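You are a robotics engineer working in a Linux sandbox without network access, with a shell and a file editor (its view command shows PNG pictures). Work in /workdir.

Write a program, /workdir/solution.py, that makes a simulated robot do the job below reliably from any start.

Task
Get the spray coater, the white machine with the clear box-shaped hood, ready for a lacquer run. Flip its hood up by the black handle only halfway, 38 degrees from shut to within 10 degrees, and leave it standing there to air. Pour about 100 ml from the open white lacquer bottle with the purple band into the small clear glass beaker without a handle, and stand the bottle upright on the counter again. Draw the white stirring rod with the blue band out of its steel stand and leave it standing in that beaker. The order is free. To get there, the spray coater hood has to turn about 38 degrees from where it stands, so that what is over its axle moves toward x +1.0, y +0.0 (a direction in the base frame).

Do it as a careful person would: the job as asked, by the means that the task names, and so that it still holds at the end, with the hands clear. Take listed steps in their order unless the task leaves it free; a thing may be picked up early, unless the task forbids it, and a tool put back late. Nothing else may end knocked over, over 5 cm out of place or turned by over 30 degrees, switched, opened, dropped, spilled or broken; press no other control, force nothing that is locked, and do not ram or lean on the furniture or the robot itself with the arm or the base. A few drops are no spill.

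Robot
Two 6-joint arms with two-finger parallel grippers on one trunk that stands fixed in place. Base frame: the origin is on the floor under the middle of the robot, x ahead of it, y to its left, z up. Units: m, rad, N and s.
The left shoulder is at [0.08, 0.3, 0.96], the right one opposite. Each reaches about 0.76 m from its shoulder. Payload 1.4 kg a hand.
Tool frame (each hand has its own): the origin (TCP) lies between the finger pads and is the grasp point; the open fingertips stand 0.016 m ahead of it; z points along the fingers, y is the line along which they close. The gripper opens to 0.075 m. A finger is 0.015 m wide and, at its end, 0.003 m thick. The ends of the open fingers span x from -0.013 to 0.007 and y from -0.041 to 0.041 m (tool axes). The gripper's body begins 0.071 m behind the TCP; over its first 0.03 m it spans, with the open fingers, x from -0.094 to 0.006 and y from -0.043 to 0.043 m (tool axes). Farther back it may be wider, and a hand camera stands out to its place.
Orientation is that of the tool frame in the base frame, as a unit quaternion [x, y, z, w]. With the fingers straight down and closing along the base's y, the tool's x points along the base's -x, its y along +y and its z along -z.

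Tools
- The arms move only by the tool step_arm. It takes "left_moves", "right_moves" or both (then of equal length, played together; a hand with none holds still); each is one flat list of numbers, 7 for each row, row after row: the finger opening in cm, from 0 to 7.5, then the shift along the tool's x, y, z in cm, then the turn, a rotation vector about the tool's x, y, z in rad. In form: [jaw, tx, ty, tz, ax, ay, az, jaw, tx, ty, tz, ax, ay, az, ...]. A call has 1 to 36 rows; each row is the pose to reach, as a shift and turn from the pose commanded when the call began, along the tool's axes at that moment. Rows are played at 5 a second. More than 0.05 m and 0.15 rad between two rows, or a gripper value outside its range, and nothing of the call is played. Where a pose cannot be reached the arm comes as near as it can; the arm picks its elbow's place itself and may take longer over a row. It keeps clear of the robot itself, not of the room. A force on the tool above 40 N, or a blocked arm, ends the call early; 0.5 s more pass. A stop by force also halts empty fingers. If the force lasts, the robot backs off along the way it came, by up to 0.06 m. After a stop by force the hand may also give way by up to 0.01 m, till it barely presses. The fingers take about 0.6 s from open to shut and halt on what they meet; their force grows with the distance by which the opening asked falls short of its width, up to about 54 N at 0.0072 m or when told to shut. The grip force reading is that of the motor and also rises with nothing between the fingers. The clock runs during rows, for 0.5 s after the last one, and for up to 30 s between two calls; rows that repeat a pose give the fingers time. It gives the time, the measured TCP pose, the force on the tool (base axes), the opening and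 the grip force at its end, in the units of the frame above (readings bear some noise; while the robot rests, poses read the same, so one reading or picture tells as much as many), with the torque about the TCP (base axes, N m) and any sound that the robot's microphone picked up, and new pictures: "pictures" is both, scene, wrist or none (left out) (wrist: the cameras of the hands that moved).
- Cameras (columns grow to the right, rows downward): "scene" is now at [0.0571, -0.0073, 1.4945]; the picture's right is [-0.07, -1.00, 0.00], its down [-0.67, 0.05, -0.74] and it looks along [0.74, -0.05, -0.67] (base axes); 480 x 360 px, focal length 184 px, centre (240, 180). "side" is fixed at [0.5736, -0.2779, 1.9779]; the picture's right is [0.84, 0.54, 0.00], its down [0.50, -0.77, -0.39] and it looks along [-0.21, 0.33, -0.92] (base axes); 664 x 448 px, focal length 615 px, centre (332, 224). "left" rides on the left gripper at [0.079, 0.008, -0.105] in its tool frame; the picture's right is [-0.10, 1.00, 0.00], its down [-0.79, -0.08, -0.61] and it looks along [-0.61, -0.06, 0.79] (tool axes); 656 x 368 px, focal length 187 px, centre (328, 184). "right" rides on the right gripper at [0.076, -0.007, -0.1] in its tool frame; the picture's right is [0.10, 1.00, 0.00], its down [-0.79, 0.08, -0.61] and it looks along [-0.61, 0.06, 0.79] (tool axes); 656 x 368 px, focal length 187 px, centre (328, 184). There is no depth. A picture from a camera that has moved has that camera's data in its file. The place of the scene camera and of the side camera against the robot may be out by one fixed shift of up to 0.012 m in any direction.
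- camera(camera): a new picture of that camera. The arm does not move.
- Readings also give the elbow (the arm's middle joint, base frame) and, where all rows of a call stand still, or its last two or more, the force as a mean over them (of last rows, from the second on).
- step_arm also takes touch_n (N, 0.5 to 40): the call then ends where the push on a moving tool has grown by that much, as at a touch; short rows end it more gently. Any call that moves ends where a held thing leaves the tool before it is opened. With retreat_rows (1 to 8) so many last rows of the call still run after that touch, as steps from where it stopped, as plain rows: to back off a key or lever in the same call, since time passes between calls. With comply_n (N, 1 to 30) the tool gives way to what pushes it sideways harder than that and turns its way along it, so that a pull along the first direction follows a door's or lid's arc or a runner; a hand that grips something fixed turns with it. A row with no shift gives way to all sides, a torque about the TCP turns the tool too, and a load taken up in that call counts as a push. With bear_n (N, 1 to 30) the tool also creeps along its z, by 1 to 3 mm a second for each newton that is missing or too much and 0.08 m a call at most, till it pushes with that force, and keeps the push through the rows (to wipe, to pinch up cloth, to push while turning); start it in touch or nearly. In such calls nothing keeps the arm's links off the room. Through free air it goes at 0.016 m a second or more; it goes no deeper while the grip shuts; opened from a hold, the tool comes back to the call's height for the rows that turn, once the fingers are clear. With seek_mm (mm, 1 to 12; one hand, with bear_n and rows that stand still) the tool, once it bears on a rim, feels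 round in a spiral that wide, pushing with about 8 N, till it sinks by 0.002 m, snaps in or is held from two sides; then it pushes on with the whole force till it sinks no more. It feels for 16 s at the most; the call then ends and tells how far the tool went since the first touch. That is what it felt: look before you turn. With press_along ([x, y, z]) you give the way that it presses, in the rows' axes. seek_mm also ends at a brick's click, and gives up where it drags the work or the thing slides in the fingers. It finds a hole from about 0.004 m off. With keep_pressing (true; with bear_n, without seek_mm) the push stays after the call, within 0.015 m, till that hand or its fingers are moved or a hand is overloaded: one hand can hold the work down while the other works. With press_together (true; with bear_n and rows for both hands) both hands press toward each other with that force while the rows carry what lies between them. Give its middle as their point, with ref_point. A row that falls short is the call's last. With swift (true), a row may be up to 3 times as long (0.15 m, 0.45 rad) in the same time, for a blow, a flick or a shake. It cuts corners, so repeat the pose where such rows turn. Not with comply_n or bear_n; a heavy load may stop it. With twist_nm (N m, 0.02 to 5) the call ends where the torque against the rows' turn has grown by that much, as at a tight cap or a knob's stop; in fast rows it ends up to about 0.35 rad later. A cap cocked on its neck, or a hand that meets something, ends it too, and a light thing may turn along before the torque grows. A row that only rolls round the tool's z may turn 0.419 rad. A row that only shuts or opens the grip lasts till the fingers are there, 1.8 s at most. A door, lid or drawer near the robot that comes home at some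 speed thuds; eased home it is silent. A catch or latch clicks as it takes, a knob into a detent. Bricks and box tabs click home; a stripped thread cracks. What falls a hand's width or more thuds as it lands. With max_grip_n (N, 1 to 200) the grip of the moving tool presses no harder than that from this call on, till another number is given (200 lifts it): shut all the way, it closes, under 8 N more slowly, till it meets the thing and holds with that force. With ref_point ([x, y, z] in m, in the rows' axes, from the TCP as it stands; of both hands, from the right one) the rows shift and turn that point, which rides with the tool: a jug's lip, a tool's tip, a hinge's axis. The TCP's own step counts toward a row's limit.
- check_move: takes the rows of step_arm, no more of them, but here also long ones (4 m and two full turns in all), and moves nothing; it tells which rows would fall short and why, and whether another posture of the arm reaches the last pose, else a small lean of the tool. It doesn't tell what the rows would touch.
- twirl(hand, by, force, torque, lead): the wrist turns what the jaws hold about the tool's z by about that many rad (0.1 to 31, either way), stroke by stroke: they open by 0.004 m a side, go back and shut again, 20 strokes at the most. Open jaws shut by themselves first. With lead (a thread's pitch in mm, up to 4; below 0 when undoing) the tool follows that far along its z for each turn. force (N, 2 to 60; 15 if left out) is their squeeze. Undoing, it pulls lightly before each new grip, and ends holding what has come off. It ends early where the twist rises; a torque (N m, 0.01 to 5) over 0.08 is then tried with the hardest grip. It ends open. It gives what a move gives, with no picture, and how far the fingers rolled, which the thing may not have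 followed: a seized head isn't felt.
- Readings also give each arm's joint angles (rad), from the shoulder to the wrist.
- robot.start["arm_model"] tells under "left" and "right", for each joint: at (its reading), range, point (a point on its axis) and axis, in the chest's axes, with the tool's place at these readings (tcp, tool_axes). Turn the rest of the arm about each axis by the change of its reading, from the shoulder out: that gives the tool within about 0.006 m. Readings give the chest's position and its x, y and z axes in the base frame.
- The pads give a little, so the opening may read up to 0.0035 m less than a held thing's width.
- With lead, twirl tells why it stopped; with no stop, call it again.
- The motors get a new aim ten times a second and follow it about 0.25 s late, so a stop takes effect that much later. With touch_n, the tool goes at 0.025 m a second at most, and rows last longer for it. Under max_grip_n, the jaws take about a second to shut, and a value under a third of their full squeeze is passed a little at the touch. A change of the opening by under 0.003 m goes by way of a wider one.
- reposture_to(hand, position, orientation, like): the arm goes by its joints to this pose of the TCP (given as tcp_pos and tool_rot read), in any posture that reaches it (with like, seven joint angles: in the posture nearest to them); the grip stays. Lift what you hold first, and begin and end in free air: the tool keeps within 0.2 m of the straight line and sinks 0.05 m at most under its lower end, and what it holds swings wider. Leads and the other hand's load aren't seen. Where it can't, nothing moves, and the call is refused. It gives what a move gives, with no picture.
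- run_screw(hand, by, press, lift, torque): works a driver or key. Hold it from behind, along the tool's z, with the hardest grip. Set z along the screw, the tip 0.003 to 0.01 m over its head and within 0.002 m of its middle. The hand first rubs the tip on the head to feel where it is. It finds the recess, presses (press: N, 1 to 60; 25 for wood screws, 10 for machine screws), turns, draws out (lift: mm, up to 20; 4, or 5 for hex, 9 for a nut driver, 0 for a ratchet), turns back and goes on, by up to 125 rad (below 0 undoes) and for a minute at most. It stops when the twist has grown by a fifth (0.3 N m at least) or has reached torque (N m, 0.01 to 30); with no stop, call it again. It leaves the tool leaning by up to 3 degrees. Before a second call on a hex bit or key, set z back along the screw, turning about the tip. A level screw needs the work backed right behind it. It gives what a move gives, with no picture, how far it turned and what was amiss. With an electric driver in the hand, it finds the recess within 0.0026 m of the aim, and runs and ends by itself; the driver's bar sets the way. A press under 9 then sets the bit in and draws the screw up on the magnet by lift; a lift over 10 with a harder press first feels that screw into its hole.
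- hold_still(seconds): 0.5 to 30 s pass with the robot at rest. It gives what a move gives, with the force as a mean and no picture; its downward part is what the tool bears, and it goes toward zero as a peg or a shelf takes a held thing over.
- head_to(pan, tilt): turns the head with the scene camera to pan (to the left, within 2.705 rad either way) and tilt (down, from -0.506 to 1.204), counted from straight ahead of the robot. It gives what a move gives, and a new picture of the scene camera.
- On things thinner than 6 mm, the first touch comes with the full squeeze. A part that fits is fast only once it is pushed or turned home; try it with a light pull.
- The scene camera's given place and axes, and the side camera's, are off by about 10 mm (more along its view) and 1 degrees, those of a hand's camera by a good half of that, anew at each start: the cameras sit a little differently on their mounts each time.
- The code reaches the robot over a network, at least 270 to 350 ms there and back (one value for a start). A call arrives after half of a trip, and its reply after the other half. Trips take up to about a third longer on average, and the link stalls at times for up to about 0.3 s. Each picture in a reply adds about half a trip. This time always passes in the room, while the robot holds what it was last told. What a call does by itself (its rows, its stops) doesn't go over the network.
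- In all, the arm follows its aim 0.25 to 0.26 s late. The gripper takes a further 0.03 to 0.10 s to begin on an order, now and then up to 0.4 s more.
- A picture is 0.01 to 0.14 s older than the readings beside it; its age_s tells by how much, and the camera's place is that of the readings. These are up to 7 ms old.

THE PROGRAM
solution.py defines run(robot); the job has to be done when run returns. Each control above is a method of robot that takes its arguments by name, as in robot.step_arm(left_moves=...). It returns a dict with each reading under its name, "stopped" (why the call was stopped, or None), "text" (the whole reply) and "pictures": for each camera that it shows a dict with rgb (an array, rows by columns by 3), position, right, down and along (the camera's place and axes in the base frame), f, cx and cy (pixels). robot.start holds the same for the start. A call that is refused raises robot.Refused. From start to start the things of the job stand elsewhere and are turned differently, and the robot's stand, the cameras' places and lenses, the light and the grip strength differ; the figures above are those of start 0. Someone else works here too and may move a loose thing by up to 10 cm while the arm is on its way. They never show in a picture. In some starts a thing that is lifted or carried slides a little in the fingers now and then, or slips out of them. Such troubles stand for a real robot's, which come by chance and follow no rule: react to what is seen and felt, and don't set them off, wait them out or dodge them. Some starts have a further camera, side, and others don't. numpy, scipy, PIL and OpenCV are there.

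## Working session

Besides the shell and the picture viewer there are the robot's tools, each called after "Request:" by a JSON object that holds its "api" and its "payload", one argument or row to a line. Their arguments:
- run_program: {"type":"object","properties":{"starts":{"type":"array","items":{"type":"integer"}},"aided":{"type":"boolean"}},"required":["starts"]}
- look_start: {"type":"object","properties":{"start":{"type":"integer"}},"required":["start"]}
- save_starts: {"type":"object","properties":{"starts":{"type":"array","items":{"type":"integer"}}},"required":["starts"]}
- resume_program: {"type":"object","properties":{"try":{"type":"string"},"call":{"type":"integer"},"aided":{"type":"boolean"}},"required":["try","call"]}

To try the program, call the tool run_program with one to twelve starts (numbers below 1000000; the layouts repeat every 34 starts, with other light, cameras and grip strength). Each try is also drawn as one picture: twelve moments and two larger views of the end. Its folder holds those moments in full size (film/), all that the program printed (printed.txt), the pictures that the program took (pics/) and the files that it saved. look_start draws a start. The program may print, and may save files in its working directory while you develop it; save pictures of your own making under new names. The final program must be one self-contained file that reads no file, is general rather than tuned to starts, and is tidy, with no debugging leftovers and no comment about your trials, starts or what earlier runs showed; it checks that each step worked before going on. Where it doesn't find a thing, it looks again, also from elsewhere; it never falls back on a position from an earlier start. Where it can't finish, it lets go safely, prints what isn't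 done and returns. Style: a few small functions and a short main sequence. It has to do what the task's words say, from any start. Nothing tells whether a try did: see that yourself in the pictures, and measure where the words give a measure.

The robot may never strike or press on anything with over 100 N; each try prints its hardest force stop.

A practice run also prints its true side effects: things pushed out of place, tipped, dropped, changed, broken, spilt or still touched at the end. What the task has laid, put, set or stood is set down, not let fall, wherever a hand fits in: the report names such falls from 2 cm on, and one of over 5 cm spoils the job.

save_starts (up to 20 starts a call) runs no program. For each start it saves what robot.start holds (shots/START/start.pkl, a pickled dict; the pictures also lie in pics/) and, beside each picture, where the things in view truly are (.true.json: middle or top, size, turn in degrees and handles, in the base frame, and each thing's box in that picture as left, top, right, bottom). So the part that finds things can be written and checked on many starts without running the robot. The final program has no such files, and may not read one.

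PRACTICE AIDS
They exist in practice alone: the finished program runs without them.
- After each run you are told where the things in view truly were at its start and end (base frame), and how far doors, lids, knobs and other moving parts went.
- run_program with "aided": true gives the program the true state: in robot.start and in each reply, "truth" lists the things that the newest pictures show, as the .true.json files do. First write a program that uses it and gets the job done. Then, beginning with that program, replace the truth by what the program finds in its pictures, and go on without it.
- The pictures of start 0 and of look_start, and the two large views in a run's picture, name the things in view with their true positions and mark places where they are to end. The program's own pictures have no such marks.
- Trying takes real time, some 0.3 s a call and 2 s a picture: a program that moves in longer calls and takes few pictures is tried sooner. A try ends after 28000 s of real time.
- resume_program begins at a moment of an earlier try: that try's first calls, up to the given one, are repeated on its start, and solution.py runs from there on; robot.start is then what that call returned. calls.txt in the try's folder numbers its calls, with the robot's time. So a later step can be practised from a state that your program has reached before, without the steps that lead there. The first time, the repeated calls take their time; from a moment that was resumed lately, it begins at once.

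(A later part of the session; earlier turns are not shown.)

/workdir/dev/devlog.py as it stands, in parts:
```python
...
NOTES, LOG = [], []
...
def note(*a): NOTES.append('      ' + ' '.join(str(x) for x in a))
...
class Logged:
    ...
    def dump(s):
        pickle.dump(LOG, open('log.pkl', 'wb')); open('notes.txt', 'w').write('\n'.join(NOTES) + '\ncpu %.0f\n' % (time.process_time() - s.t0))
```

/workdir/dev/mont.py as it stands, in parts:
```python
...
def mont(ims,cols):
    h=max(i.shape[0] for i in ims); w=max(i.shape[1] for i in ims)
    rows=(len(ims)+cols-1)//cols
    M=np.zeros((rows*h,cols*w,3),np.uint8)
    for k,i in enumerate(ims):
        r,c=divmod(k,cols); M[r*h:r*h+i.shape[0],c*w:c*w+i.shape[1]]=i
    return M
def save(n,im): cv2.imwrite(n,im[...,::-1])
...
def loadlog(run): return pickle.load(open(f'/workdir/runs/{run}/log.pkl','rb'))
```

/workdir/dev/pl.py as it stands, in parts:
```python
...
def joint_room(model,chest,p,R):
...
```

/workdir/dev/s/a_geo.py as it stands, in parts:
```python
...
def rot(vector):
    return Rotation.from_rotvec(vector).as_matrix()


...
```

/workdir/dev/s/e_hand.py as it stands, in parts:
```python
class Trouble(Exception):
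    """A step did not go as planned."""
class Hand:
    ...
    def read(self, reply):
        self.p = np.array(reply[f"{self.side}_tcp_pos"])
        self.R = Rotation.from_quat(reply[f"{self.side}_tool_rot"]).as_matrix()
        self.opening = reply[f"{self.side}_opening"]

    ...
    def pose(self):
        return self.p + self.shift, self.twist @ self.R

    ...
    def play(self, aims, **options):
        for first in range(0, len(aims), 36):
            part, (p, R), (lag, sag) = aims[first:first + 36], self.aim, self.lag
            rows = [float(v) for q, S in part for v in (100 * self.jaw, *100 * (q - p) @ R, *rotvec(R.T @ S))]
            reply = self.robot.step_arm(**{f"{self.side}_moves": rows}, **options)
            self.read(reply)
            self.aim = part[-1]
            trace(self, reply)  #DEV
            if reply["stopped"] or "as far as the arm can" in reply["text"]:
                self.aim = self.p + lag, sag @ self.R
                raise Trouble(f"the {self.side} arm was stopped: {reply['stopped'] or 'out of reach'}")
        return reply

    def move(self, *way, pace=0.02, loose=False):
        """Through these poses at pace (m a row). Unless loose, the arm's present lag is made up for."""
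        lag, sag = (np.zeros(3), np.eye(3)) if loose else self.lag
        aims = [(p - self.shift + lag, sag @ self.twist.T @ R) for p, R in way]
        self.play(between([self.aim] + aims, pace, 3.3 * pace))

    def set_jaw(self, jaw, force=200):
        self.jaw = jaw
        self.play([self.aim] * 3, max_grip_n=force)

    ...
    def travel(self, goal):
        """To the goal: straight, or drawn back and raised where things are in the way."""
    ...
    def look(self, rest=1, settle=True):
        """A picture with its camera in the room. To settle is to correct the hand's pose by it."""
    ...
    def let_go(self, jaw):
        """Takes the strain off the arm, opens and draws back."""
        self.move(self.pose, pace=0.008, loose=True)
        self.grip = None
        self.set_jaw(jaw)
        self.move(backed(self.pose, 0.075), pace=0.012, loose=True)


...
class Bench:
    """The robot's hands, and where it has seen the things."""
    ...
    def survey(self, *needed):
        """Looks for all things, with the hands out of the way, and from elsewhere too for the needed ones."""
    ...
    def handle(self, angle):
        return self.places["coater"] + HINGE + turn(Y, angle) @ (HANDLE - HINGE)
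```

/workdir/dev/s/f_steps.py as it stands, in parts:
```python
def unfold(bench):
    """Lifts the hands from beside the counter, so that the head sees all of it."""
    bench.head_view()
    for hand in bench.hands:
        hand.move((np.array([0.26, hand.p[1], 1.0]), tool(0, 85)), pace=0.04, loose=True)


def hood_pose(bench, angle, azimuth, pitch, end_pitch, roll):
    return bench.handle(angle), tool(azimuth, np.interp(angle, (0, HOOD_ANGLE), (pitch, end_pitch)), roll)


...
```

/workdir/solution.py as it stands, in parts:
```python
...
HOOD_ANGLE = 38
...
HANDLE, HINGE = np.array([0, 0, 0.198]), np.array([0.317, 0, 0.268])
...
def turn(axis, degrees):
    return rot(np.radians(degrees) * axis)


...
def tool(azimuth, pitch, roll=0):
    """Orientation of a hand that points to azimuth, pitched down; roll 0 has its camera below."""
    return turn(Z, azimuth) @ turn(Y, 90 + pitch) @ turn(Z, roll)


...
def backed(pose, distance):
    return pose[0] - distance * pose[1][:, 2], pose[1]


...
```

```bash
cd /workdir; cat runs/007_start0/notes.txt | cut -c1-220
```

```text
      coater 0.64
  3 t4 unfold/move l p[260 299 998] lag[-1  0  2] sag[ 0.1 -0.3  0. ] op75.0 
  4 t6 unfold/move r p[ 259 -299  996] lag[ 1 -1  4] sag[ 0.  -0.6 -0.1] op75.0 
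      plan move [] room 31
  5 t8 raise_hood/survey/park/travel/move l p[ 251  401 1079] lag[-1 -1  1] sag[ 0.1 -0.2 -0.5] op75.0 
  6 t9 raise_hood/survey/park/look/picture l p[ 251  401 1079] lag[-1 -1  1] sag[-0.  -0.3 -0.3] op75.0 
      coater 0.45
      look left shift [-4.9  9.6  4.1] twist [ 0.7 -2.7  2.3]
      plan move [] room 31
  7 t13 raise_hood/survey/park/travel/move r p[ 249 -399 1077] lag[ 1 -1  3] sag[ 0.2 -0.4  0.1] op75.0 
  8 t14 raise_hood/survey/park/look/picture r p[ 249 -400 1077] lag[1 0 3] sag[ 0.2 -0.4  0.3] op75.0 
      coater 0.24
      look right shift [0. 0. 0.] twist [-2.9 -0.4  1.1]
      coater 0.63
      spot hood 0.66 -0.2
      spot bottle 0.58 [ 431.2 -146.5  900. ]
      spot rod 0.59 [442.2 177.2 900. ]
      spot beaker 0.74 [473.2  59.5 900. ]
      plan reach the handle [-30, 35, 0, 90] room 4
      plan move [] room 41
 10 t25 raise_hood/travel/move l p[ 508  110 1151] lag[ 6 -2  5] sag[-0.3 -0.9 -0.3] op34.8 
 11 t26 raise_hood/look/picture l p[ 508  110 1151] lag[ 5 -2  4] sag[-0.2 -0.6 -0.2] op34.8 
      coater 0.41
      look left shift [-13.9   2.9  15. ] twist [-3.3 -2.4  1.5]
 12 t29 raise_hood/move l p[ 561   92 1115] lag[ 5 -2  2] sag[ 0.2 -0.7  0.2] op34.8 
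 13 t30 raise_hood/look/picture l p[ 561   92 1115] lag[ 5 -2  2] sag[ 0.2 -0.6  0.2] op34.8 
      coater 0.39
      look left shift [-13.3   1.   13.1] twist [-3.4 -2.5  1.5]
 14 t32 raise_hood/move l p[ 601   72 1083] lag[ 4 -3  2] sag[ 0.1 -0.6  0.1] op34.8 
 15 t35 raise_hood/set_jaw l p[ 602   71 1086] lag[ 3 -2  0] sag[ 1.6 -0.9 -1.3] op15.9 
 16 t36 raise_hood/picture l p[ 602   71 1086] lag[ 3 -2  0] sag[ 1.6 -0.9 -1.3] op16.0 
      hood 0.1
 17 t38 raise_hood/move l p[ 601   71 1087] lag[-6 -2 42] sag[ 0.3 -5.8 -2.8] op15.3 
      hood 0.4
 18 t39 raise_hood/move l p[ 599   71 1097] lag[-12  -2  77] sag[-0.6 -9.8 -3.5] op15.4 
      hood 2.1
 19 t41 raise_hood/move l p[ 594   71 1135] lag[-14  -3  84] sag[ -1.2 -11.1  -2.8] op15.0 
      hood 8.9
 20 t42 raise_hood/move l p[ 593   72 1157] lag[-15  -3 107] sag[ -3.6 -15.7  -2.8] op14.2 
      hood 12.9
 21 t45 raise_hood/move l p[ 594   71 1181] lag[-13  -3 128] sag[ -4.3 -21.6  -3.6] op12.3 stopped in row 4 (left hand): the arm was blocked (hand on something outside); the commanded pose is now the measured one
 22 t49 raise_hood/let_go/move l p[ 594   74 1120] lag[ 1 -3 60] sag[ 0.8 -7.5 -1.5] op11.9 
 23 t50 raise_hood/let_go/set_jaw l p[ 588   79 1104] lag[ 6 -7 77] sag[ -2.  -10.1  -1.7] op34.8 
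 24 t53 raise_hood/let_go/move l p[ 518  119 1061] lag[15 -8 82] sag[ -4.7 -13.3  -1.8] op34.8 heard: click
      plan move [] room 17
 25 t58 pour_lacquer/survey/park/travel/move l p[ 225  404 1074] lag[38 -5 -7] sag[ -4.3 -13.9  -2.7] op34.8 
 26 t59 pour_lacquer/survey/park/look/picture l p[ 225  404 1074] lag[38 -5 -7] sag[ -4.3 -13.9  -2.6] op34.8 
      coater 0.3
      look left shift [-13.3   1.   13.1] twist [ 1.1 -3.2  2.6]
      coater 0.64
      spot hood 0.65 -0.2
      spot bottle 0.58 [ 431.2 -147.2  900. ]
      spot rod 0.57 [441.9 177.2 900. ]
      spot beaker 0.73 [473.2  59.2 900. ]
      plan reach the bottle [0] room 71
      plan pour [-48, 1] room 21
      plan reach the bottle [0] room 71
      plan pour [64, -1] room 21
      plan pour [0, 64, -1] room 21
      plan move [] room 46
 28 t66 pour_lacquer/take/travel/move r p[ 310 -148 1022] lag[-1  1  2] sag[ 0.3 -0.4  0.1] op75.0 
 29 t67 pour_lacquer/take/look/picture r p[ 310 -148 1022] lag[-1  0  3] sag[ 0.4 -0.6  0.1] op75.0 
      coater 0.45
      look right shift [-3.7  3.   3.2] twist [-1.9 -1.7 -0.1]
      find bottle 0.6 [4.3 3.9 0.2]
 30 t70 pour_lacquer/take/move r p[ 379 -148  994] lag[3 2 6] sag[ 0.4 -0.5  0.4] op75.0 
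 31 t71 pour_lacquer/take/look/picture r p[ 379 -148  994] lag[3 2 6] sag[ 0.4 -0.5  0.6] op75.0 
      coater 0.49
      look right shift [-9.9  1.3  3.8] twist [-2.2 -1.4  0. ]
      find bottle 0.64 [-7.9 -2.4 -0.4]
 32 t74 pour_lacquer/take/move r p[ 436 -148  975] lag[4 3 7] sag[ 0.4 -1.   0.6] op75.0 
 33 t76 pour_lacquer/take/set_jaw r p[ 437 -147  976] lag[4 2 7] sag[ 0.5 -0.8  0.3] op71.4 
 34 t76 pour_lacquer/take/picture r p[ 437 -147  976] lag[4 2 7] sag[ 0.5 -0.8  0.3] op71.4 
 35 t78 pour_lacquer/move r p[ 428 -149  996] lag[13  5 42] sag[ 3.7 -6.8 -0.6] op71.4 
 36 t80 pour_lacquer/move r p[ 438 -147 1023] lag[13  4 50] sag[ 4.5 -8.1 -0.6] op71.4 
 37 t81 pour_lacquer/look/picture r p[ 438 -147 1023] lag[13  4 50] sag[ 4.5 -8.1 -0.8] op71.4 
      held 0.79 [71.4  0.  32.5] 22.2
      look right shift [-9.9  1.3  3.8] twist [-2.2 -1.4  0. ]
      plan move [] room 33
 38 t87 pour_lacquer/pour/travel/move r p[ 378   83 1028] lag[ 8 12 43] sag[ 6.1 -6.3  1. ] op71.4 
 39 t88 pour_lacquer/pour/move r p[ 374   90 1022] lag[ 8 12 43] sag[ 6.3 -5.7  0.7] op71.4 
 40 t91 pour_lacquer/pour/move r p[ 364   98 1025] lag[ 5  9 42] sag[ 5.8 -4.4  1. ] op71.4 
 41 t93 pour_lacquer/pour/move r p[ 371   93 1030] lag[ 4  7 40] sag[ 5.3 -4.2  1.6] op71.4 
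 42 t94 pour_lacquer/pour/look/picture r p[ 372   93 1030] lag[ 4  7 40] sag[ 5.3 -4.2  1.6] op71.4 
      held 0.81 [71.7  0.  31.6] 21.6
      coater 0.27
      look right shift [-9.9  1.3  3.8] twist [-1.1 -3.3 -0.5]
      find beaker 0.52 [-0.8 -3.9  6.4]
 43 t96 pour_lacquer/pour/move r p[ 372   91 1041] lag[ 1  4 35] sag[ 4.6 -3.2  1.5] op71.4 
 44 t98 pour_lacquer/pour/look/picture r p[ 373   91 1041] lag[ 1  4 35] sag[ 4.6 -3.1  1.5] op71.4 
      held 0.78 [72.  0. 31.] 21.1
      look right shift [-9.9  1.3  3.8] twist [-1.1 -3.3 -0.5]
      find beaker 0.52 [-3.7 -1.9  2.4]
      tilt 50 level 0
 45 t100 pour_lacquer/pour/move r p[ 368   87 1040] lag[-1  2 35] sag[ 4.9 -3.6  1.6] op71.4 
 46 t101 pour_lacquer/pour/look/picture r p[ 368   87 1040] lag[-1  2 35] sag[ 4.9 -3.6  1.6] op71.4 
      held 0.81 [71.8  0.  31.5] 21.4
      look right shift [-9.9  1.3  3.8] twist [-1.1 -3.3 -0.5]
      find beaker 0.46 [ 4.5  1.9 -2.8]
      tilt 55 level 0
 47 t103 pour_lacquer/pour/move r p[ 369   86 1044] lag[ 0  3 30] sag[ 4.2 -3.2  1.7] op71.4 
 48 t104 pour_lacquer/pour/look/picture r p[ 369   86 1044] lag[ 0  3 30] sag[ 4.2 -3.2  1.7] op71.4 
      held 0.83 [71.8  0.  31.6] 21.5
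      look right shift [-9.9  1.3  3.8] twist [-1.1 -3.3 -0.5]
      find beaker 0.47 [ 0.  -0.2 -0.6]
      tilt 60 level 0
 49 t106 pour_lacquer/pour/move r p[ 369   87 1036] lag[ 1  4 35] sag[ 4.6 -3.3  1.5] op71.4 
 50 t107 pour_lacquer/pour/look/picture r p[ 369   87 1036] lag[ 1  4 35] sag[ 4.6 -3.3  1.5] op71.4 
      held 0.77 [71.8  0.  31.7] 21.7
      look right shift [-9.9  1.3  3.8] twist [-1.1 -3.3 -0.5]
      find beaker 0.43 [-3.7 -1.5  3. ]
      tilt 62.5 level 0
 51 t108 pour_lacquer/pour/move r p[ 368   88 1043] lag[-2  2 37] sag[ 4.5 -3.7  1.8] op71.4 
 52 t110 pour_lacquer/pour/look/picture r p[ 368   88 1043] lag[-2  2 37] sag[ 4.5 -3.7  1.8] op71.4 
      held 0.78 [72.1  0.  31. ] 21.1
      look right shift [-9.9  1.3  3.8] twist [-1.1 -3.3 -0.5]
      find beaker 0.46 [ 1.1 -0.5  0.4]
      tilt 65.0 level 0
 53 t111 pour_lacquer/pour/move r p[ 368   88 1046] lag[-3 -1 38] sag[ 4.4 -3.7  1.7] op71.4 
 54 t112 pour_lacquer/pour/look/picture r p[ 368   88 1046] lag[-4  0 38] sag[ 4.4 -3.8  1.7] op71.4 
      held 0.81 [71.8  0.  31.4] 21.6
      look right shift [-9.9  1.3  3.8] twist [-1.1 -3.3 -0.5]
      find beaker 0.47 [-1.9 -0.6  0.4]
      tilt 67.5 level 0
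 55 t114 pour_lacquer/pour/move r p[ 364   87 1048] lag[-4 -1 38] sag[ 4.5 -3.8  1.7] op71.4 
 56 t115 pour_lacquer/pour/look/picture r p[ 364   87 1048] lag[-4 -1 38] sag[ 4.5 -3.8  1.7] op71.4 
      held 0.79 [71.9  0.  31.2] 21.5
      look right shift [-9.9  1.3  3.8] twist [-1.1 -3.3 -0.5]
      find beaker 0.48 [ 3.6  0.4 -0.8]
      tilt 70.0 level 0
 57 t117 pour_lacquer/pour/move r p[ 365   86 1054] lag[-2 -1 35] sag[ 4.3 -3.8  1.8] op71.4 
 58 t118 pour_lacquer/pour/look/picture r p[ 365   86 1054] lag[-2  0 35] sag[ 4.3 -3.8  1.8] op71.4 
      held 0.78 [71.8  0.  31.7] 21.8
      look right shift [-9.9  1.3  3.8] twist [-1.1 -3.3 -0.5]
      find beaker 0.49 [-1.9 -0.4  0.4]
      tilt 72.5 level 0
 59 t120 pour_lacquer/pour/move r p[ 363   85 1060] lag[-2  1 31] sag[ 3.7 -3.   1.6] op71.4 
 60 t121 pour_lacquer/pour/look/picture r p[ 363   85 1060] lag[-2  1 31] sag[ 3.7 -3.   1.6] op71.4 
      held 0.82 [71.8  0.  31.7] 21.8
      look right shift [-9.9  1.3  3.8] twist [-1.1 -3.3 -0.5]
      find beaker 0.49 [-1.1 -0.8  0.4]
      tilt 75.0 level 0
 61 t123 pour_lacquer/pour/move r p[ 363   86 1064] lag[-3  0 26] sag[ 3.4 -2.8  1.6] op71.4 
 62 t124 pour_lacquer/pour/look/picture r p[ 363   86 1064] lag[-3  0 26] sag[ 3.4 -2.8  1.6] op71.4 
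      held 0.84 [71.9  0.  31.2] 21.5
      look right shift [-9.9  1.3  3.8] twist [-1.1 -3.3 -0.5]
      find beaker 0.45 [ 3.8  0.6 -1. ]
      tilt 77.5 level 3.0
 63 t126 pour_lacquer/pour/move r p[ 365   86 1062] lag[-2  0 26] sag[ 3.2 -2.7  1.4] op71.4 
 64 t128 pour_lacquer/pour/look/picture r p[ 365   86 1061] lag[-2  0 26] sag[ 3.2 -2.7  1.4] op71.4 
      held 0.87 [71.9  0.  31.2] 21.5
      look right shift [-9.9  1.3  3.8] twist [-1.1 -3.3 -0.5]
      tilt 80.0 level 15.0
 65 t129 pour_lacquer/pour/move r p[ 365   87 1067] lag[-1  0 25] sag[ 3.  -2.5  1.2] op71.4 
 66 t131 pour_lacquer/pour/look/picture r p[ 365   87 1067] lag[-1  0 25] sag[ 3.  -2.5  1.2] op71.2 
      held 0.82 [71.9  0.  31.2] 21.5
      look right shift [-9.9  1.3  3.8] twist [-1.1 -3.3 -0.5]
      tilt 82.4 level 26.5
 67 t133 pour_lacquer/pour/move r p[ 365   87 1067] lag[ 0  0 25] sag[ 3.  -2.2  0.9] op71.2 
 68 t135 pour_lacquer/pour/look/picture r p[ 365   87 1067] lag[ 0  0 25] sag[ 3.  -2.2  1.1] op71.2 
      held 0.82 [71.9  0.  31.2] 21.5
      look right shift [-9.9  1.3  3.8] twist [-1.1 -3.3 -0.5]
      tilt 83.1 level 33.5
 69 t137 pour_lacquer/pour/move r p[ 372   82 1033] lag[-3  3 36] sag[ 3.4 -4.1  1.3] op71.2 
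 70 t138 pour_lacquer/pour/look/picture r p[ 372   82 1033] lag[-3  3 36] sag[ 3.4 -4.1  1.3] op71.2 
      held 0.74 [73.   0.  29.9] 19.1
      look right shift [-9.9  1.3  3.8] twist [-1.1 -3.3 -0.5]
      back 0.03400000000000004
 71 t140 pour_lacquer/pour/move r p[ 370   83 1041] lag[-2  3 32] sag[ 3.7 -3.6  1. ] op71.2 
 72 t141 pour_lacquer/pour/look/picture r p[ 369   83 1041] lag[-2  3 32] sag[ 3.6 -3.5  0.9] op71.2 
      held 0.8 [72.   0.  31.1] 21.1
      look right shift [-9.9  1.3  3.8] twist [-1.1 -3.3 -0.5]
      back 0.03400000000000004
 73 t143 pour_lacquer/pour/move r p[ 360   86 1030] lag[-1  5 33] sag[ 4.1 -3.9  1.1] op71.2 
 74 t144 pour_lacquer/pour/look/picture r p[ 360   86 1030] lag[-1  5 33] sag[ 4.1 -3.9  1.1] op71.2 
      held 0.72 [71.9  0.  31. ] 21.0
      look right shift [-9.9  1.3  3.8] twist [-1.1 -3.3 -0.5]
      back 0.03400000000000004
 75 t146 pour_lacquer/pour/move r p[ 369   80 1021] lag[ 4  8 42] sag[ 5.3 -5.4  0.6] op71.2 
 76 t147 pour_lacquer/pour/look/picture r p[ 369   80 1021] lag[ 4  8 42] sag[ 5.2 -5.5  0.8] op71.2 
      held 0.7 [71.8  0.  31.7] 21.5
      look right shift [-9.9  1.3  3.8] twist [-1.1 -3.3 -0.5]
      back 0.032500000000000036
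      plan move [] room 23
 77 t154 pour_lacquer/put_bottle/travel/move r p[ 428 -143 1029] lag[11  5 27] sag[ 2.9 -5.2 -0.3] op71.2 
 78 t155 pour_lacquer/put_bottle/look/picture r p[ 428 -143 1029] lag[11  5 28] sag[ 2.9 -5.2 -0.3] op71.2 
      held 0.77 [71.7  0.  31.7] 21.6
      look right shift [-9.9  1.3  3.8] twist [-2.2 -1.4  0. ]
 79 t157 pour_lacquer/put_bottle/move r p[ 434 -146 1000] lag[11  3 27] sag[ 2.6 -5.  -0.6] op71.2 
 80 t159 pour_lacquer/put_bottle/move r p[ 434 -146  986] lag[11  3 27] sag[ 2.6 -5.3 -0.7] op71.2 
 81 t161 pour_lacquer/put_bottle/move r p[ 436 -148  976] lag[-1  1 -5] sag[-0.2  0.8  0.3] op71.2 
 82 t162 pour_lacquer/put_bottle/let_go/move r p[ 435 -148  976] lag[0 0 0] sag[0.1 0.2 0.1] op71.2 
 83 t164 pour_lacquer/put_bottle/let_go/set_jaw r p[ 436 -148  976] lag[0 0 0] sag[-0.1  0.2  0.2] op75.0 
 84 t166 pour_lacquer/put_bottle/let_go/move r p[ 368 -147 1000] lag[-3 -1  2] sag[ 0.2 -0.   0.1] op75.0 
      plan move [] room 34
 85 t169 stand_rod/survey/park/travel/move r p[ 258 -402 1072] lag[2 0 4] sag[ 0.3 -0.6  0.7] op75.0 
 86 t170 stand_rod/survey/park/look/picture r p[ 258 -402 1072] lag[2 1 4] sag[ 0.3 -0.6  0.8] op75.0 
      coater 0.19
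      look right shift [-9.9  1.3  3.8] twist [-2.9 -0.5  1.3]
      coater 0.64
      spot hood 0.65 -0.2
      spot bottle 0.58 [ 428.2 -146.5  900. ]
      spot rod 0.58 [441.9 177.  900. ]
      spot beaker 0.61 [474.7  60.  900. ]
      plan reach the rod [-30] room 60
      plan move [] room 16
 88 t177 stand_rod/take/travel/move l p[ 340  232 1082] lag[27 -5 33] sag[ -4.4 -14.4  -2. ] op44.9 
 89 t178 stand_rod/take/look/picture l p[ 340  232 1082] lag[27 -5 33] sag[ -4.4 -14.4  -2. ] op44.9 
      coater 0.52
      look left shift [-9.   4.5  8.4] twist [-1.3 -3.3  2.7]
      find rod 0.61 [ 3.7 -1.7 -0. ]
 90 t182 stand_rod/take/move l p[ 407  203 1070] lag[ 27 -10  46] sag[ -4.5 -13.4  -2.3] op44.9 
 91 t183 stand_rod/take/look/picture l p[ 407  203 1070] lag[27 -9 46] sag[ -4.5 -13.4  -2.3] op44.9 
      coater 0.45
      look left shift [-6.6  1.9  9.1] twist [-2.1 -3.1  2.2]
      find rod 0.52 [ 7.9 -4.  -1.3]
 92 t186 stand_rod/take/move l p[ 452  174 1022] lag[ 35 -14  61] sag[ -4.6 -13.4  -2. ] op44.9 
 93 t188 stand_rod/take/set_jaw l p[ 453  174 1020] lag[ 35 -14  64] sag[ -4.8 -13.9  -2. ] op6.7 
 94 t189 stand_rod/take/picture l p[ 453  174 1020] lag[ 34 -14  64] sag[ -4.8 -13.9  -2. ] op6.7 
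 95 t190 stand_rod/move l p[ 455  174 1035] lag[ 31 -13  68] sag[ -5.  -14.1  -2. ] op6.7 
 96 t192 stand_rod/move l p[ 458  173 1069] lag[ 24 -11  68] sag[ -5.1 -14.6  -1.9] op6.7 
 97 t194 stand_rod/move l p[ 468  170 1123] lag[ 8 -7 65] sag[ -4.8 -13.3  -2. ] op6.7 
 98 t195 stand_rod/picture l p[ 468  170 1123] lag[ 8 -7 65] sag[ -4.8 -13.3  -2. ] op6.7 
      plan dip the rod [-30, 0.19, 0.125] room 32
      plan move [] room 31
 99 t198 stand_rod/travel/move l p[ 332  143 1186] lag[-7  4 34] sag[ -4.8 -13.9  -2. ] op6.7 
100 t200 stand_rod/look/picture l p[ 332  142 1187] lag[-7  4 34] sag[ -4.8 -13.9  -2. ] op6.7 
      coater 0.59
      look left shift [-15.6  -2.2  11.8] twist [-3.1 -2.7  2.1]
      find beaker 0.29 [ 11.6  -6.7 -10.3]
cpu 28
```

View /workdir/runs/007_start0/film.png

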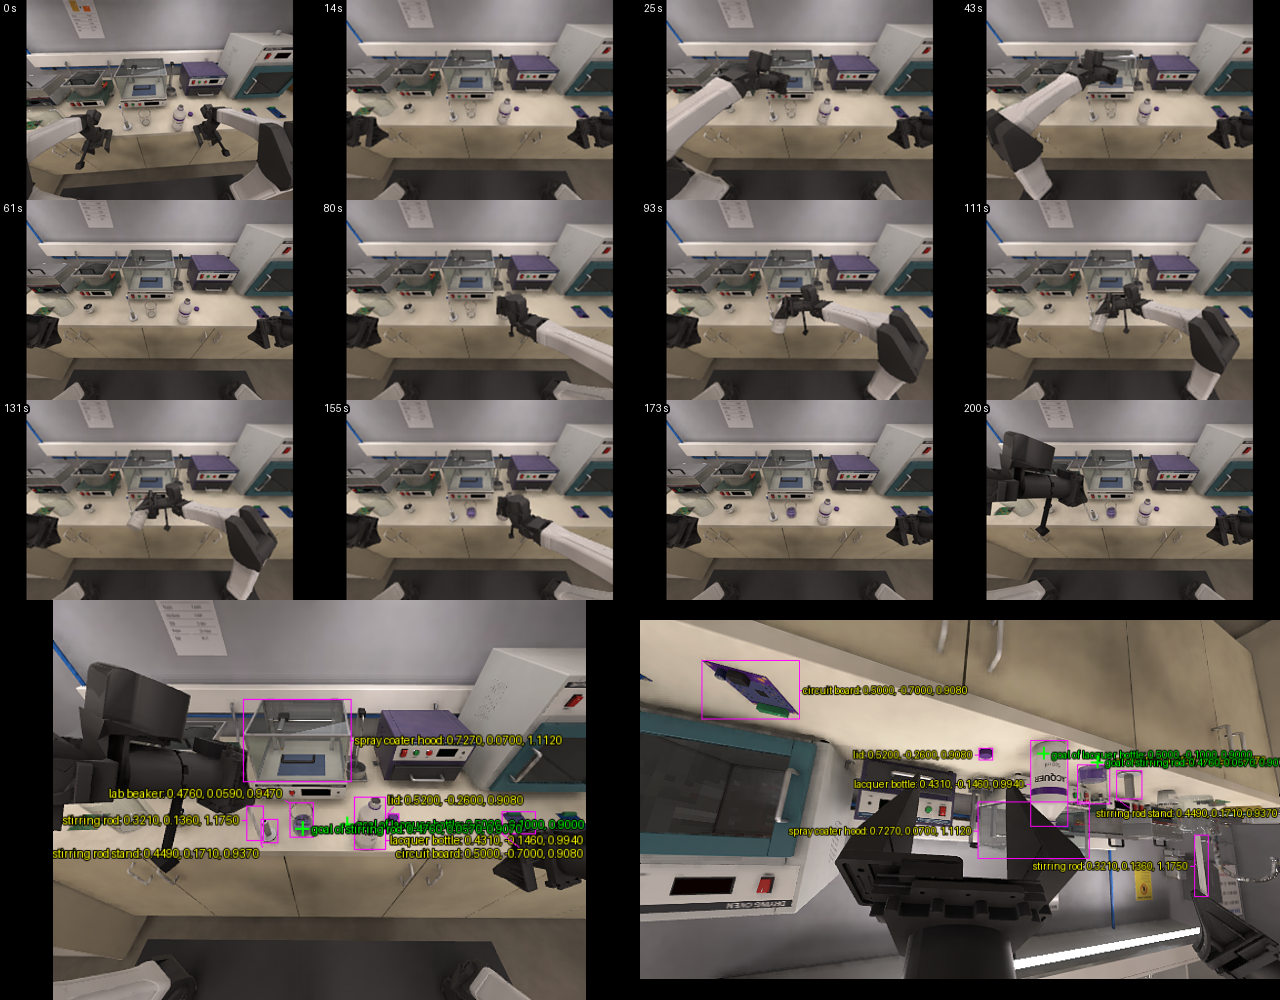

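```bash
cd /workdir/dev; cat > t42.py <<'E'
from lab import *
np.set_printoptions(precision=2)
L=loadlog('007_start0')
for i in list(range(13,25))+[32,35,36]:
    t,r=L[i]; s='left' if i<30 else 'right'; T={x['name']:x for x in r.get('truth',[])}
    print(i+1,t[-25:],r[s+'_force'],r[s+'_moment'],np.degrees(r[s+'_joint angles']).round(1),r[s+'_finger_force'],T.get('spray coater hood',{}).get('handles'))
print(L[20][1]['text'][:1200]); print(T.get('spray coater hood')); print([x for x in L[0][1]['truth'] if 'hood' in x['name']])
ims=[L[i][1]['pictures']['left']['rgb'] for i in(10,12,15)]+[L[99][1]['pictures']['left']['rgb'],L[97][1]['pictures']['left']['rgb'],L[93][1]['pictures']['left']['rgb']]
save('/tmp/a.png',mont(ims,3))
E
python3 t42.py; ls ../runs/007_start0/film
```

```text
14 raise_hood/move [-9.0, 3.8, -5.5] [-0.02, 0.06, -0.02] [ 26.3  28.6   0.   65.7  34.6  87.  -94.6] 0.0 [[0.586, 0.07, 1.098]]
15 raise_hood/set_jaw [-6.5, 3.2, -0.5] [-0.45, -0.12, 0.16] [ 26.4  29.    0.   64.7  34.8  87.3 -92.5] 23.9 [[0.586, 0.07, 1.098]]
16 raise_hood/picture [-5.7, 1.6, 0.5] [-0.41, -0.17, 0.21] [ 26.4  29.    0.   64.7  34.8  87.3 -92.4] 23.6 [[0.586, 0.07, 1.098]]
17 raise_hood/move [12.9, -6.5, -0.3] [-0.25, 0.26, 0.67] [ 26.3  27.1   0.   68.8  30.5  87.  -92.4] 21.9 [[0.586, 0.07, 1.098]]
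18 raise_hood/move [16.5, -6.8, -5.9] [-0.39, 0.27, 0.74] [ 26.2  25.8   0.   69.6  29.7  86.2 -93. ] 22.1 [[0.584, 0.07, 1.106]]
19 raise_hood/move [4.4, -1.3, -12.5] [-0.48, 0.01, 0.48] [ 26.2  23.1   0.   68.1  29.9  85.5 -94.2] 21.0 [[0.579, 0.07, 1.145]]
20 raise_hood/move [-3.3, 3.1, -17.3] [-0.48, -0.14, 0.4] [ 26.2  22.4   0.   66.   30.   85.6 -93.7] 23.0 [[0.578, 0.07, 1.166]]
21 raise_hood/move [-3.4, 1.5, -2.2] [-0.44, 0.05, 0.02] [ 26.2  22.3   0.   63.3  29.5  85.6 -91.1] 27.1 [[0.579, 0.07, 1.193]]
22 raise_hood/let_go/move [3.3, -2.3, 3.4] [-0.47, 0.02, 0.16] [ 25.7  23.    0.   70.4  27.7  84.7 -87. ] 24.0 [[0.58, 0.07, 1.133]]
23 raise_hood/let_go/set_jaw [-0.5, 0.5, 1.5] [-0.12, -0.08, 0.02] [ 25.8  23.3   0.   71.   30.6  85.4 -88.2] 0.5 [[0.581, 0.07, 1.124]]
24 raise_hood/let_go/move [7.2, -3.0, 2.9] [0.05, -0.04, -0.08] [ 25.   13.7   0.   83.4  41.6  85.3 -86.4] 0.2 [[0.586, 0.07, 1.098]]
25 r/survey/park/travel/move [0.0, -3.4, -3.5] [0.08, -0.04, 0.1] [-39.5 -23.6   0.  101.7  83.1  70.  -51.4] 0.1 [[0.586, 0.07, 1.098]]
33 pour_lacquer/take/set_jaw [-2.3, -1.7, -0.2] [0.07, 0.02, 0.0] [ 32.   -6.9   0.  137.2 -15.4 118.6  14.8] 54.0 [[0.586, 0.07, 1.098]]
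36 pour_lacquer/move [0.3, 1.0, -6.4] [0.0, 0.1, -0.04] [ 31.9 -10.3   0.  127.7  -1.4 118.6  14.7] 54.0 [[0.586, 0.07, 1.098]]
37 pour_lacquer/look/picture [0.2, 0.5, -6.6] [0.02, 0.07, -0.02] [ 31.9 -10.3   0.  127.7  -1.4 118.6  14.7] 54.1 [[0.586, 0.07, 1.098]]
t: 45.2
left_tcp_pos: [0.5941, 0.0714, 1.181]
left_tool_rot: [0.731, 0.421, 0.26, 0.47]
left_force: [-3.4, 1.5, -2.2]
left_moment: [-0.44, 0.05, 0.02]
left_opening: 0.0123
left_finger_force: 27.1
left_joint angles: [0.457, 0.389, 0.0, 1.105, 0.515, 1.494, -1.59]
left_elbow: [0.1684, 0.2473, 1.2021]
right_tcp_pos: [0.2494, -0.4, 1.0779]
right_tool_rot: [-0.119, 0.917, 0.047, 0.377]
right_force: [-0.4, 0.4, -0.8]
right_moment: [0.01, 0.08, 0.0]
right_opening: 0.075
right_finger_force: 0.1
right_joint angles: [-0.85, -0.475, 0.0, 1.878, 1.318, 0.892, -0.958]
right_elbow: [-0.0037, -0.2249, 1.1947]
left joints allow a turn about the tool's z of: [0.349, -3.665]
chest position: [0.0, -0.0001, 0.96]
chest axes: [[1.0, 0.0, -0.0001], [0.0, 1.0, 0.0], [0.0001, 0.0, 1.0]]
head pan, tilt: [0.0, 0.799]
stops so far: 1
stopped in row 4 (left hand): the arm was blocked (hand on something outside); the commanded pose is now the measured one
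{'name': 'spray coater hood', 'centre': [0.727, 0.07, 1.112], 'handles': [[0.586, 0.07, 1.098]], 'moves': 'turns', 'axis': [0.0, 1.0, 0.0], 'pivot': [0.903, 0.07, 1.168], 'now': -0.0, 'shut_open': [0.0, 75.0]}
[{'name': 'spray coater hood', 'centre': [0.727, 0.07, 1.112], 'handles': [[0.586, 0.07, 1.098]], 'moves': 'turns', 'axis': [0.0, 1.0, 0.0], 'pivot': [0.903, 0.07, 1.168], 'now': -0.0, 'shut_open': [0.0, 75.0]}]
00_0s.png
01_14s.png
02_25s.png
03_43s.png
04_61s.png
05_80s.png
06_93s.png
07_111s.png
08_131s.png
09_155s.png
10_173s.png
11_200s.png
```

View /tmp/a.png

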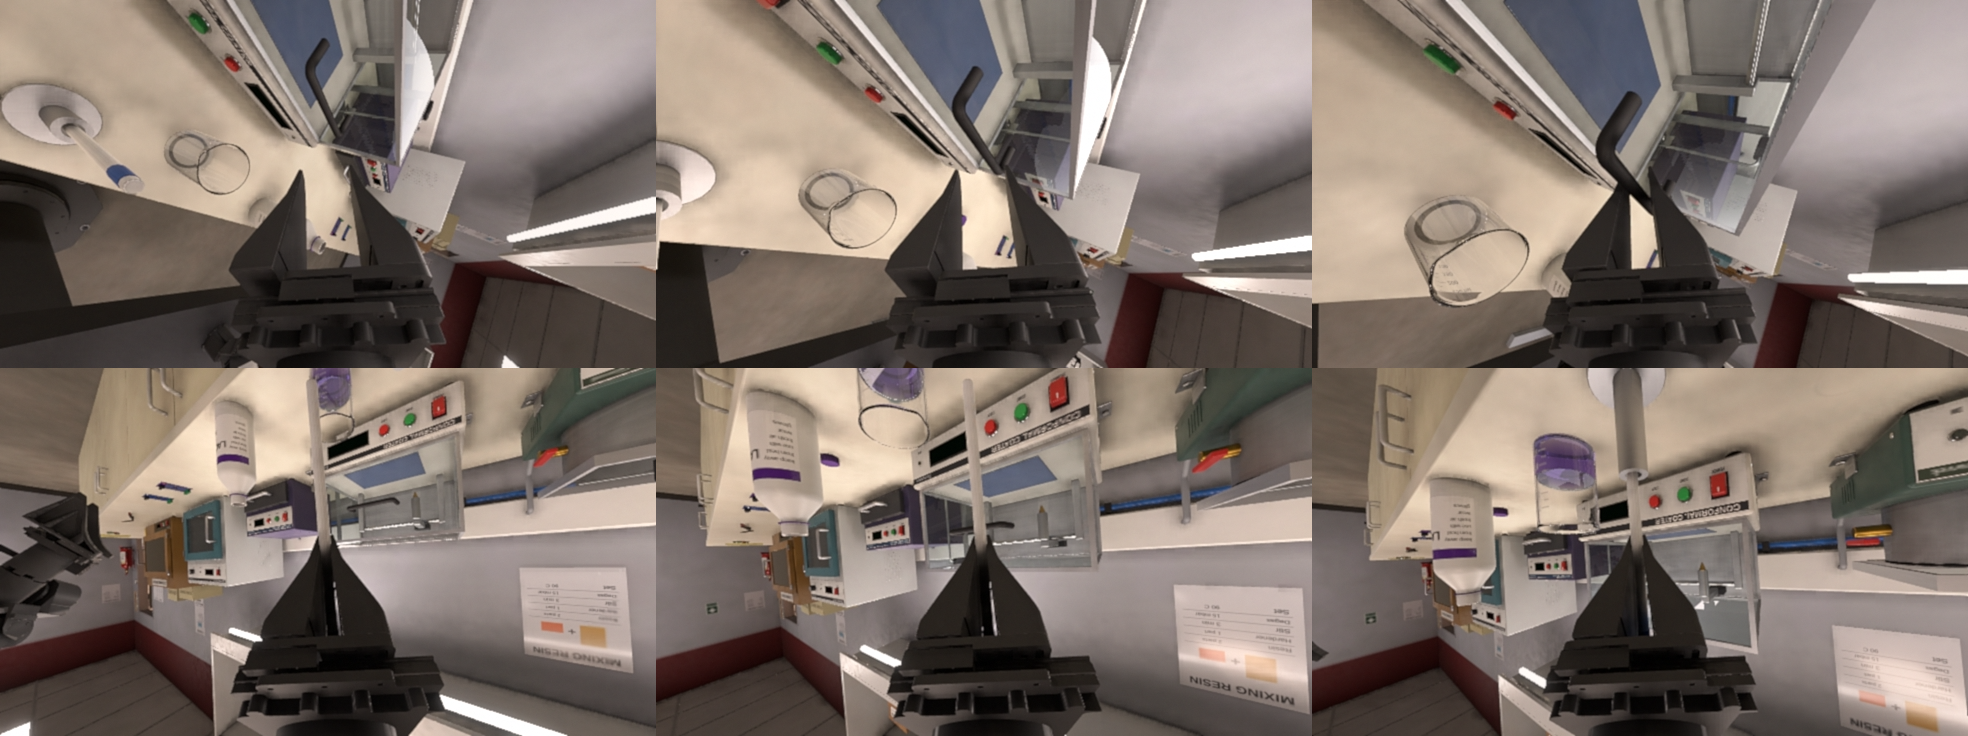

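```bash
cd /workdir/dev; cat > t43.py <<'E'
import re
from pl import *
np.set_printoptions(precision=2,suppress=True,linewidth=170)
L=loadlog('007_start0'); M=L[0][1]['arm_model']; chest=L[0][1]['chest position']
N={int(l[:3]):l for l in open('../runs/007_start0/notes.txt') if re.match(r'\s*\d+ t\d',l)}
def jac(model,q):
    free=np.ptp(model['range'],axis=1)>0
    at,span,points,axes=(np.array(model[k])[free] for k in('at','range','point','axis'))
    Mx,t,P,A=np.eye(3),np.array(chest),[],[]
    for point,axis,angle in zip(points,axes,q-at):
        P.append(Mx@point+t); A.append(Mx@axis); Mx=Mx@rot(angle*axis); t=P[-1]-Mx@point
    tcp=Mx@model['tcp']+t; A=np.array(A)
    return np.c_[np.cross(A,tcp-np.array(P)),A]
for i in(14,16,17,18,19,20,21,32,36,38,44,64):
    r=L[i-1][1]; s='left' if i<30 else 'right'
    lag,sag=[np.array(x.split(),float) for x in re.findall(r'(?:lag|sag)\[([^\]]*)\]',N[i])]
    p=np.array(r[s+'_tcp_pos']); R=Rotation.from_quat(r[s+'_tool_rot']).as_matrix()
    rm,q=joint_room(M[s],chest,np.array([p,p+lag/1000]),np.array([R,rot(np.radians(sag))@R]))
    tau=jac(M[s],q[0])@np.r_[r[s+'_force'],r[s+'_moment']]
    print(i,'dq',np.degrees(q[1]-q[0]),'tau',tau,'kp',-tau/(q[1]-q[0]+1e-9),np.degrees(rm).round())
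E
python3 t43.py
```

```text
14 dq [ 0.22  1.02 -1.58  0.07  0.48 -0.08] tau [0.01 1.95 3.52 2.55 0.   0.48] kp [   -3.77  -109.69   127.78 -2131.67    -0.51   364.2 ] [23. 23.]
16 dq [ 0.09  0.65 -0.67  0.03  0.19 -2.19] tau [ 0.23 -1.35  0.06  0.44 -0.03  0.48] kp [-144.54  119.23    4.86 -900.36    7.97   12.6 ] [26. 23.]
17 dq [ 0.27 -3.62  0.05 -1.27 -0.51 -3.78] tau [-0.1   2.13 -1.3  -1.87 -0.09  0.31] kp [  21.05   33.78 1558.93  -84.38  -10.49    4.72] [26. 22.]
18 dq [ 0.49 -5.6  -1.83 -1.28 -0.63 -4.84] tau [-0.85  5.84  0.93 -1.2  -0.05  0.58] kp [ 99.73  59.79  29.12 -54.05  -4.83   6.87] [25. 20.]
19 dq [ 0.84 -4.84 -3.27 -2.   -0.06 -4.38] tau [-0.79  7.59  5.19  1.87  0.    0.97] kp [53.99 89.75 91.   53.4   2.81 12.76] [24. 19.]
20 dq [ 0.73 -5.43 -2.93 -6.95 -0.58 -4.29] tau [-1.3   8.49  7.79  3.87  0.26  1.25] kp [101.47  89.62 152.64  31.94  25.95  16.67] [24. 20.]
21 dq [  0.3   -4.85  -2.77 -13.08  -1.73  -6.38] tau [-0.04  0.26  0.95  0.72 -0.11  0.53] kp [ 8.53  3.1  19.64  3.14 -3.65  4.76] [27. 21.]
32 dq [-0.1   0.05 -0.8  -0.56 -0.56 -0.53] tau [ 0.01  0.08  1.57  0.89  0.23 -0.11] kp [   5.91 -102.06  112.31   91.15   23.53  -12.16] [38. 39.]
36 dq [-0.28 -2.17 -2.44 -4.81  0.46 -0.35] tau [ 0.29  2.58  2.67  1.15 -0.34  0.05] kp [58.85 68.04 62.7  13.73 42.37  8.86] [47. 50.]
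38 dq [ 0.1  -1.12 -1.37 -6.12 -0.78 -0.55] tau [0.1  0.27 0.22 0.18 0.02 0.13] kp [-61.5   13.69   9.29   1.72   1.34  13.54] [63. 65.]
44 dq [-0.21 -1.36 -1.99 -3.09 -2.36  1.68] tau [ 0.63  1.82  2.23  0.91 -0.09 -0.2 ] kp [172.52  76.88  64.09  16.92  -2.24   6.9 ] [41. 38.]
64 dq [-0.07 -1.25 -1.36 -2.79 -1.77  1.62] tau [ 0.5   1.13  1.48  0.51 -0.17 -0.14] kp [426.18  52.02  62.27  10.57  -5.62   4.97] [28. 26.]
```

```bash
cd /workdir/dev; python3 - <<'E'
s=open('s/e_hand.py').read()
s=s.replace('''            if reply["stopped"] or "as far as the arm can" in reply["text"]:
                self.aim = self.p + lag, sag @ self.R
                raise Trouble(f"the {self.side} arm was stopped: {reply['stopped'] or 'out of reach'}")
''','''            if reply["stopped"]:
                self.aim = self.p, self.R
                raise Trouble(reply["stopped"])
            if "as far as the arm can" in reply["text"]:
                self.aim = self.p + lag, sag @ self.R
                raise Trouble(f"the {self.side} arm fell short")
''')
open('s/e_hand.py','w').write(s)
s=open('s/f_steps.py').read()
s=s.replace("return bench.handle(angle), tool(azimuth, np.interp(angle, (0, HOOD_ANGLE), (pitch, end_pitch)), roll)",
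 "return bench.handle(angle), turn(Y, np.interp(angle, (0, HOOD_ANGLE), (pitch, end_pitch))) @ tool(azimuth, 0, roll)")
open('s/f_steps.py','w').write(s)
E
cat > x1.py <<'E'

def angle_of(hand):
    arm = hand.pose[0] - hand.bench.places["coater"] - HINGE
    return np.degrees(np.arctan2(arm[2], -arm[0]) + np.arctan2(.07, .317))
def run(robot):
    robot = Logged(robot); bench = Bench(robot); unfold(bench); bench.survey("hood")
    hand = bench.hands[0]; posture = (-15, 30, 0, 90); hand.jaw = .035
    grasp = hood_pose(bench, 0, *posture)
    hand.travel(backed(grasp, 0.11)); hand.look(); hand.move(backed(grasp, 0.055)); hand.look(); hand.move(grasp, pace=0.012)
    hand.set_jaw(0, force=8)
    def show():
        r = LOG[-1][1]; note('angle %.1f' % angle_of(hand), 'pitch %.0f' % np.degrees(np.arctan2(-hand.pose[1][2, 2], hand.pose[1][0, 2])), r['left_force'], r['left_moment'], [x['now'] for x in r.get('truth', []) if 'hood' in x['name']])
    try:
        for lead in range(4, 70, 4):
            a = angle_of(hand)
            if a > 37: break
            hand.move((bench.handle(lead), turn(Y, -min(lead, 16) * .6) @ hood_pose(bench, a, *posture)[1]), pace=.012, loose=True); show()
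    except Trouble as t: print(t); show()
    hand.let_go(.035); bench.survey('hood')
    robot.dump()
E
cat s/*.py devlog.py x1.py > ../solution.py
```

```text
(no output)
```

Request:
{"api": "run_program", "payload": {
  "starts": [0],
  "aided": true
}}

```text
start 0: the program ran to its end; ended at 63 s after 30 calls; force stops 0; side effects: none; picture: runs/008_start0/film.png
truly, at the start (base frame, m): spray coater hood middle [0.727, 0.07, 1.112], turned to -0.0 degrees (shut 0.0, open 75.0); lacquer bottle middle [0.433, -0.146, 0.994], turned -60.0 degrees; lab beaker middle [0.476, 0.059, 0.947], turned -90.0 degrees; wash counter top [0.5, -0.1, 0.9], turned -90.0 degrees; stirring rod middle [0.445, 0.174, 1.008], turned -180.0 degrees; stirring rod stand middle [0.445, 0.174, 0.937], turned -180.0 degrees; lid middle [0.52, -0.26, 0.908], turned -180.0 degrees; potting mould middle [0.5, 0.482, 0.925], turned -90.0 degrees; spray coater power switch middle [0.603, 0.202, 0.946], turned to -7.0 degrees (shut -7.0, open 7.0); spray coater start button middle [0.604, 0.154, 0.946], slid to -0.0 (shut 0.0, open 0.003); spray coater stop button middle [0.604, 0.104, 0.946], slid to -0.0 (shut 0.0, open 0.003); measuring jug middle [0.5, 0.642, 0.972], turned -90.0 degrees; wash cupboard second door middle [0.41, 0.365, 0.493], turned to 0.0 degrees (shut 0.0, open 95.0); vacuum chamber pump switch middle [0.633, 0.552, 0.943], turned to -7.0 degrees (shut -7.0, open 7.0); wash cupboard third door middle [0.41, -0.125, 0.493], turned to 0.0 degrees (shut 0.0, open 95.0); vacuum chamber power switch middle [0.633, 0.596, 0.943], turned to -7.0 degrees (shut -7.0, open 7.0)
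truly, at the end (base frame, m): spray coater hood middle [0.718, 0.07, 1.169], turned to 18.0 degrees (shut 0.0, open 75.0); lacquer bottle middle [0.433, -0.146, 0.994], turned -60.0 degrees; lab beaker middle [0.476, 0.059, 0.947], turned -90.0 degrees; wash counter top [0.5, -0.1, 0.9], turned -90.0 degrees; stirring rod middle [0.445, 0.174, 1.008], turned -180.0 degrees; potting mould middle [0.5, 0.482, 0.925], turned -90.0 degrees; lid middle [0.52, -0.26, 0.908], turned -180.0 degrees; stirring rod stand middle [0.445, 0.174, 0.937], turned -180.0 degrees; measuring jug middle [0.5, 0.642, 0.972], turned -90.0 degrees; circuit board middle [0.5, -0.7, 0.908], turned -180.0 degrees; vacuum chamber pump switch middle [0.633, 0.552, 0.943], turned to -7.0 degrees (shut -7.0, open 7.0); spray coater power switch middle [0.603, 0.202, 0.946], turned to -7.0 degrees (shut -7.0, open 7.0)
truly, parts that move: spray coater hood turns from 0 (shut) to 75 (open) degrees: -0 at the start, -0 to 24.9 on the way, 18 at the end; spray coater power switch turns from -7 (shut) to 7 (open) degrees: -7 at the start, -7 to -7 on the way, -7 at the end; spray coater start button slides from 0 (shut) to 3 (open) mm: -0 at the start, -0 to -0 on the way, -0 at the end; spray coater stop button slides from 0 (shut) to 3 (open) mm: -0 at the start, -0 to -0 on the way, -0 at the end; wash cupboard second door turns from 0 (shut) to 95 (open) degrees: 0 at the start, 0 to 0 on the way, 0 at the end; vacuum chamber pump switch turns from -7 (shut) to 7 (open) degrees: -7 at the start, -7 to -7 on the way, -7 at the end; wash cupboard third door turns from 0 (shut) to 95 (open) degrees: 0 at the start, 0 to 0 on the way, 0 at the end; vacuum chamber power switch turns from -7 (shut)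 to 7 (open) degrees: -7 at the start, -7 to -7 on the way, -7 at the end
the left arm fell short
```

```bash
cd /workdir; sed -n '/set_jaw/,$p' runs/008_start0/notes.txt | cut -c1-200
```

```text
 15 t35 set_jaw l p[ 603   69 1086] lag[ 4 -1  1] sag[-0.2 -0.6  0.2] op9.7 
 16 t36 move l p[ 602   68 1087] lag[-4  3 20] sag[-0.  -2.1  0.5] op9.7 
      angle 0.3 pitch 30 [11.1, -6.2, 2.3] [0.07, 0.18, 0.16] [-0.0]
 17 t38 move l p[ 601   67 1088] lag[-6  4 42] sag[-0.2 -4.6  0.6] op9.7 
      angle 0.5 pitch 30 [8.5, -1.6, -2.7] [-0.11, 0.17, 0.17] [0.0]
 18 t39 move l p[ 601   68 1090] lag[-7  3 62] sag[-0.9 -7.1  0.5] op9.7 
      angle 1.0 pitch 30 [-0.2, 3.8, -13.8] [-0.16, 0.03, 0.2] [0.4]
 19 t40 move l p[ 599   68 1101] lag[-4  3 75] sag[-1.1 -9.7  0.3] op9.8 
      angle 2.8 pitch 30 [14.0, -5.2, -6.4] [-0.35, 0.2, 0.15] [2.1]
 20 t42 move l p[ 596   68 1126] lag[ 1  3 71] sag[ -1.4 -10.9   0.3] op9.8 
      angle 7.4 pitch 29 [-2.9, 2.6, -11.3] [-0.41, -0.11, 0.01] [6.7]
 21 t43 move l p[ 595   68 1136] lag[ 5  3 84] sag[ -1.7 -13.9   0.1] op9.8 
      angle 9.1 pitch 29 [-8.3, 6.1, -14.5] [-0.46, 0.09, 0.29] [8.4]
 22 t44 move l p[ 596   70 1157] lag[10  1 85] sag[ -2.3 -15.2  -0.4] op10.3 
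      angle 12.7 pitch 29 [-4.1, 0.8, -8.6] [-0.36, 0.25, 0.44] [11.9]
 23 t45 move l p[ 598   70 1174] lag[15  1 90] sag[ -3.1 -17.3  -0.5] op10.7 
      angle 15.8 pitch 28 [-17.4, 8.0, -15.1] [-0.46, 0.08, 0.41] [14.9]
 24 t46 move l p[ 607   69 1202] lag[14  2 83] sag[ -3.6 -16.3  -0.5] op9.7 
      angle 21.0 pitch 25 [-7.0, 0.4, -4.9] [-0.25, 0.17, 0.42] [24.8]
 25 t48 move l p[ 605   71 1226] lag[26  0 79] sag[ -1.9 -16.9  -0.7] op9.8 left hand out of reach, approached as far as the arm can: row 1 (row 1: the arm is stretched; short by 0.013 m and 0.035 rad
      angle 25.2 pitch 21 [-5.3, -1.6, 1.5] [-0.37, 0.18, 0.15] [24.9]
 26 t51 let_go/move l p[ 602   68 1214] lag[ 2  2 12] sag[-0.1 -0.6  0. ] op9.7 
 27 t52 let_go/set_jaw l p[ 600   69 1205] lag[ 4  1 21] sag[-1.2 -3.  -0.2] op34.9 
 28 t55 let_go/move l p[ 535   87 1212] lag[ 0  1 23] sag[-2.  -3.5 -0.2] op34.9 
      plan move [] room 42
 29 t59 survey/park/travel/move l p[ 250  403 1074] lag[15 -4 -7] sag[-1.8 -3.3 -0.6] op34.9 
 30 t60 survey/park/look/picture l p[ 249  403 1074] lag[15 -4 -7] sag[-1.9 -3.4 -0.6] op34.9 
      coater 0.46
      look left shift [-0.   5.6  4.3] twist [ 0.9 -3.1  2.5]
      coater 0.64
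      spot hood 0.77 18.4
      spot beaker 0.7 [473.   58.5 900. ]
      spot rod 0.59 [442.5 176.5 900. ]
      spot bottle 0.59 [ 430.5 -147.8  900. ]
cpu 14
```

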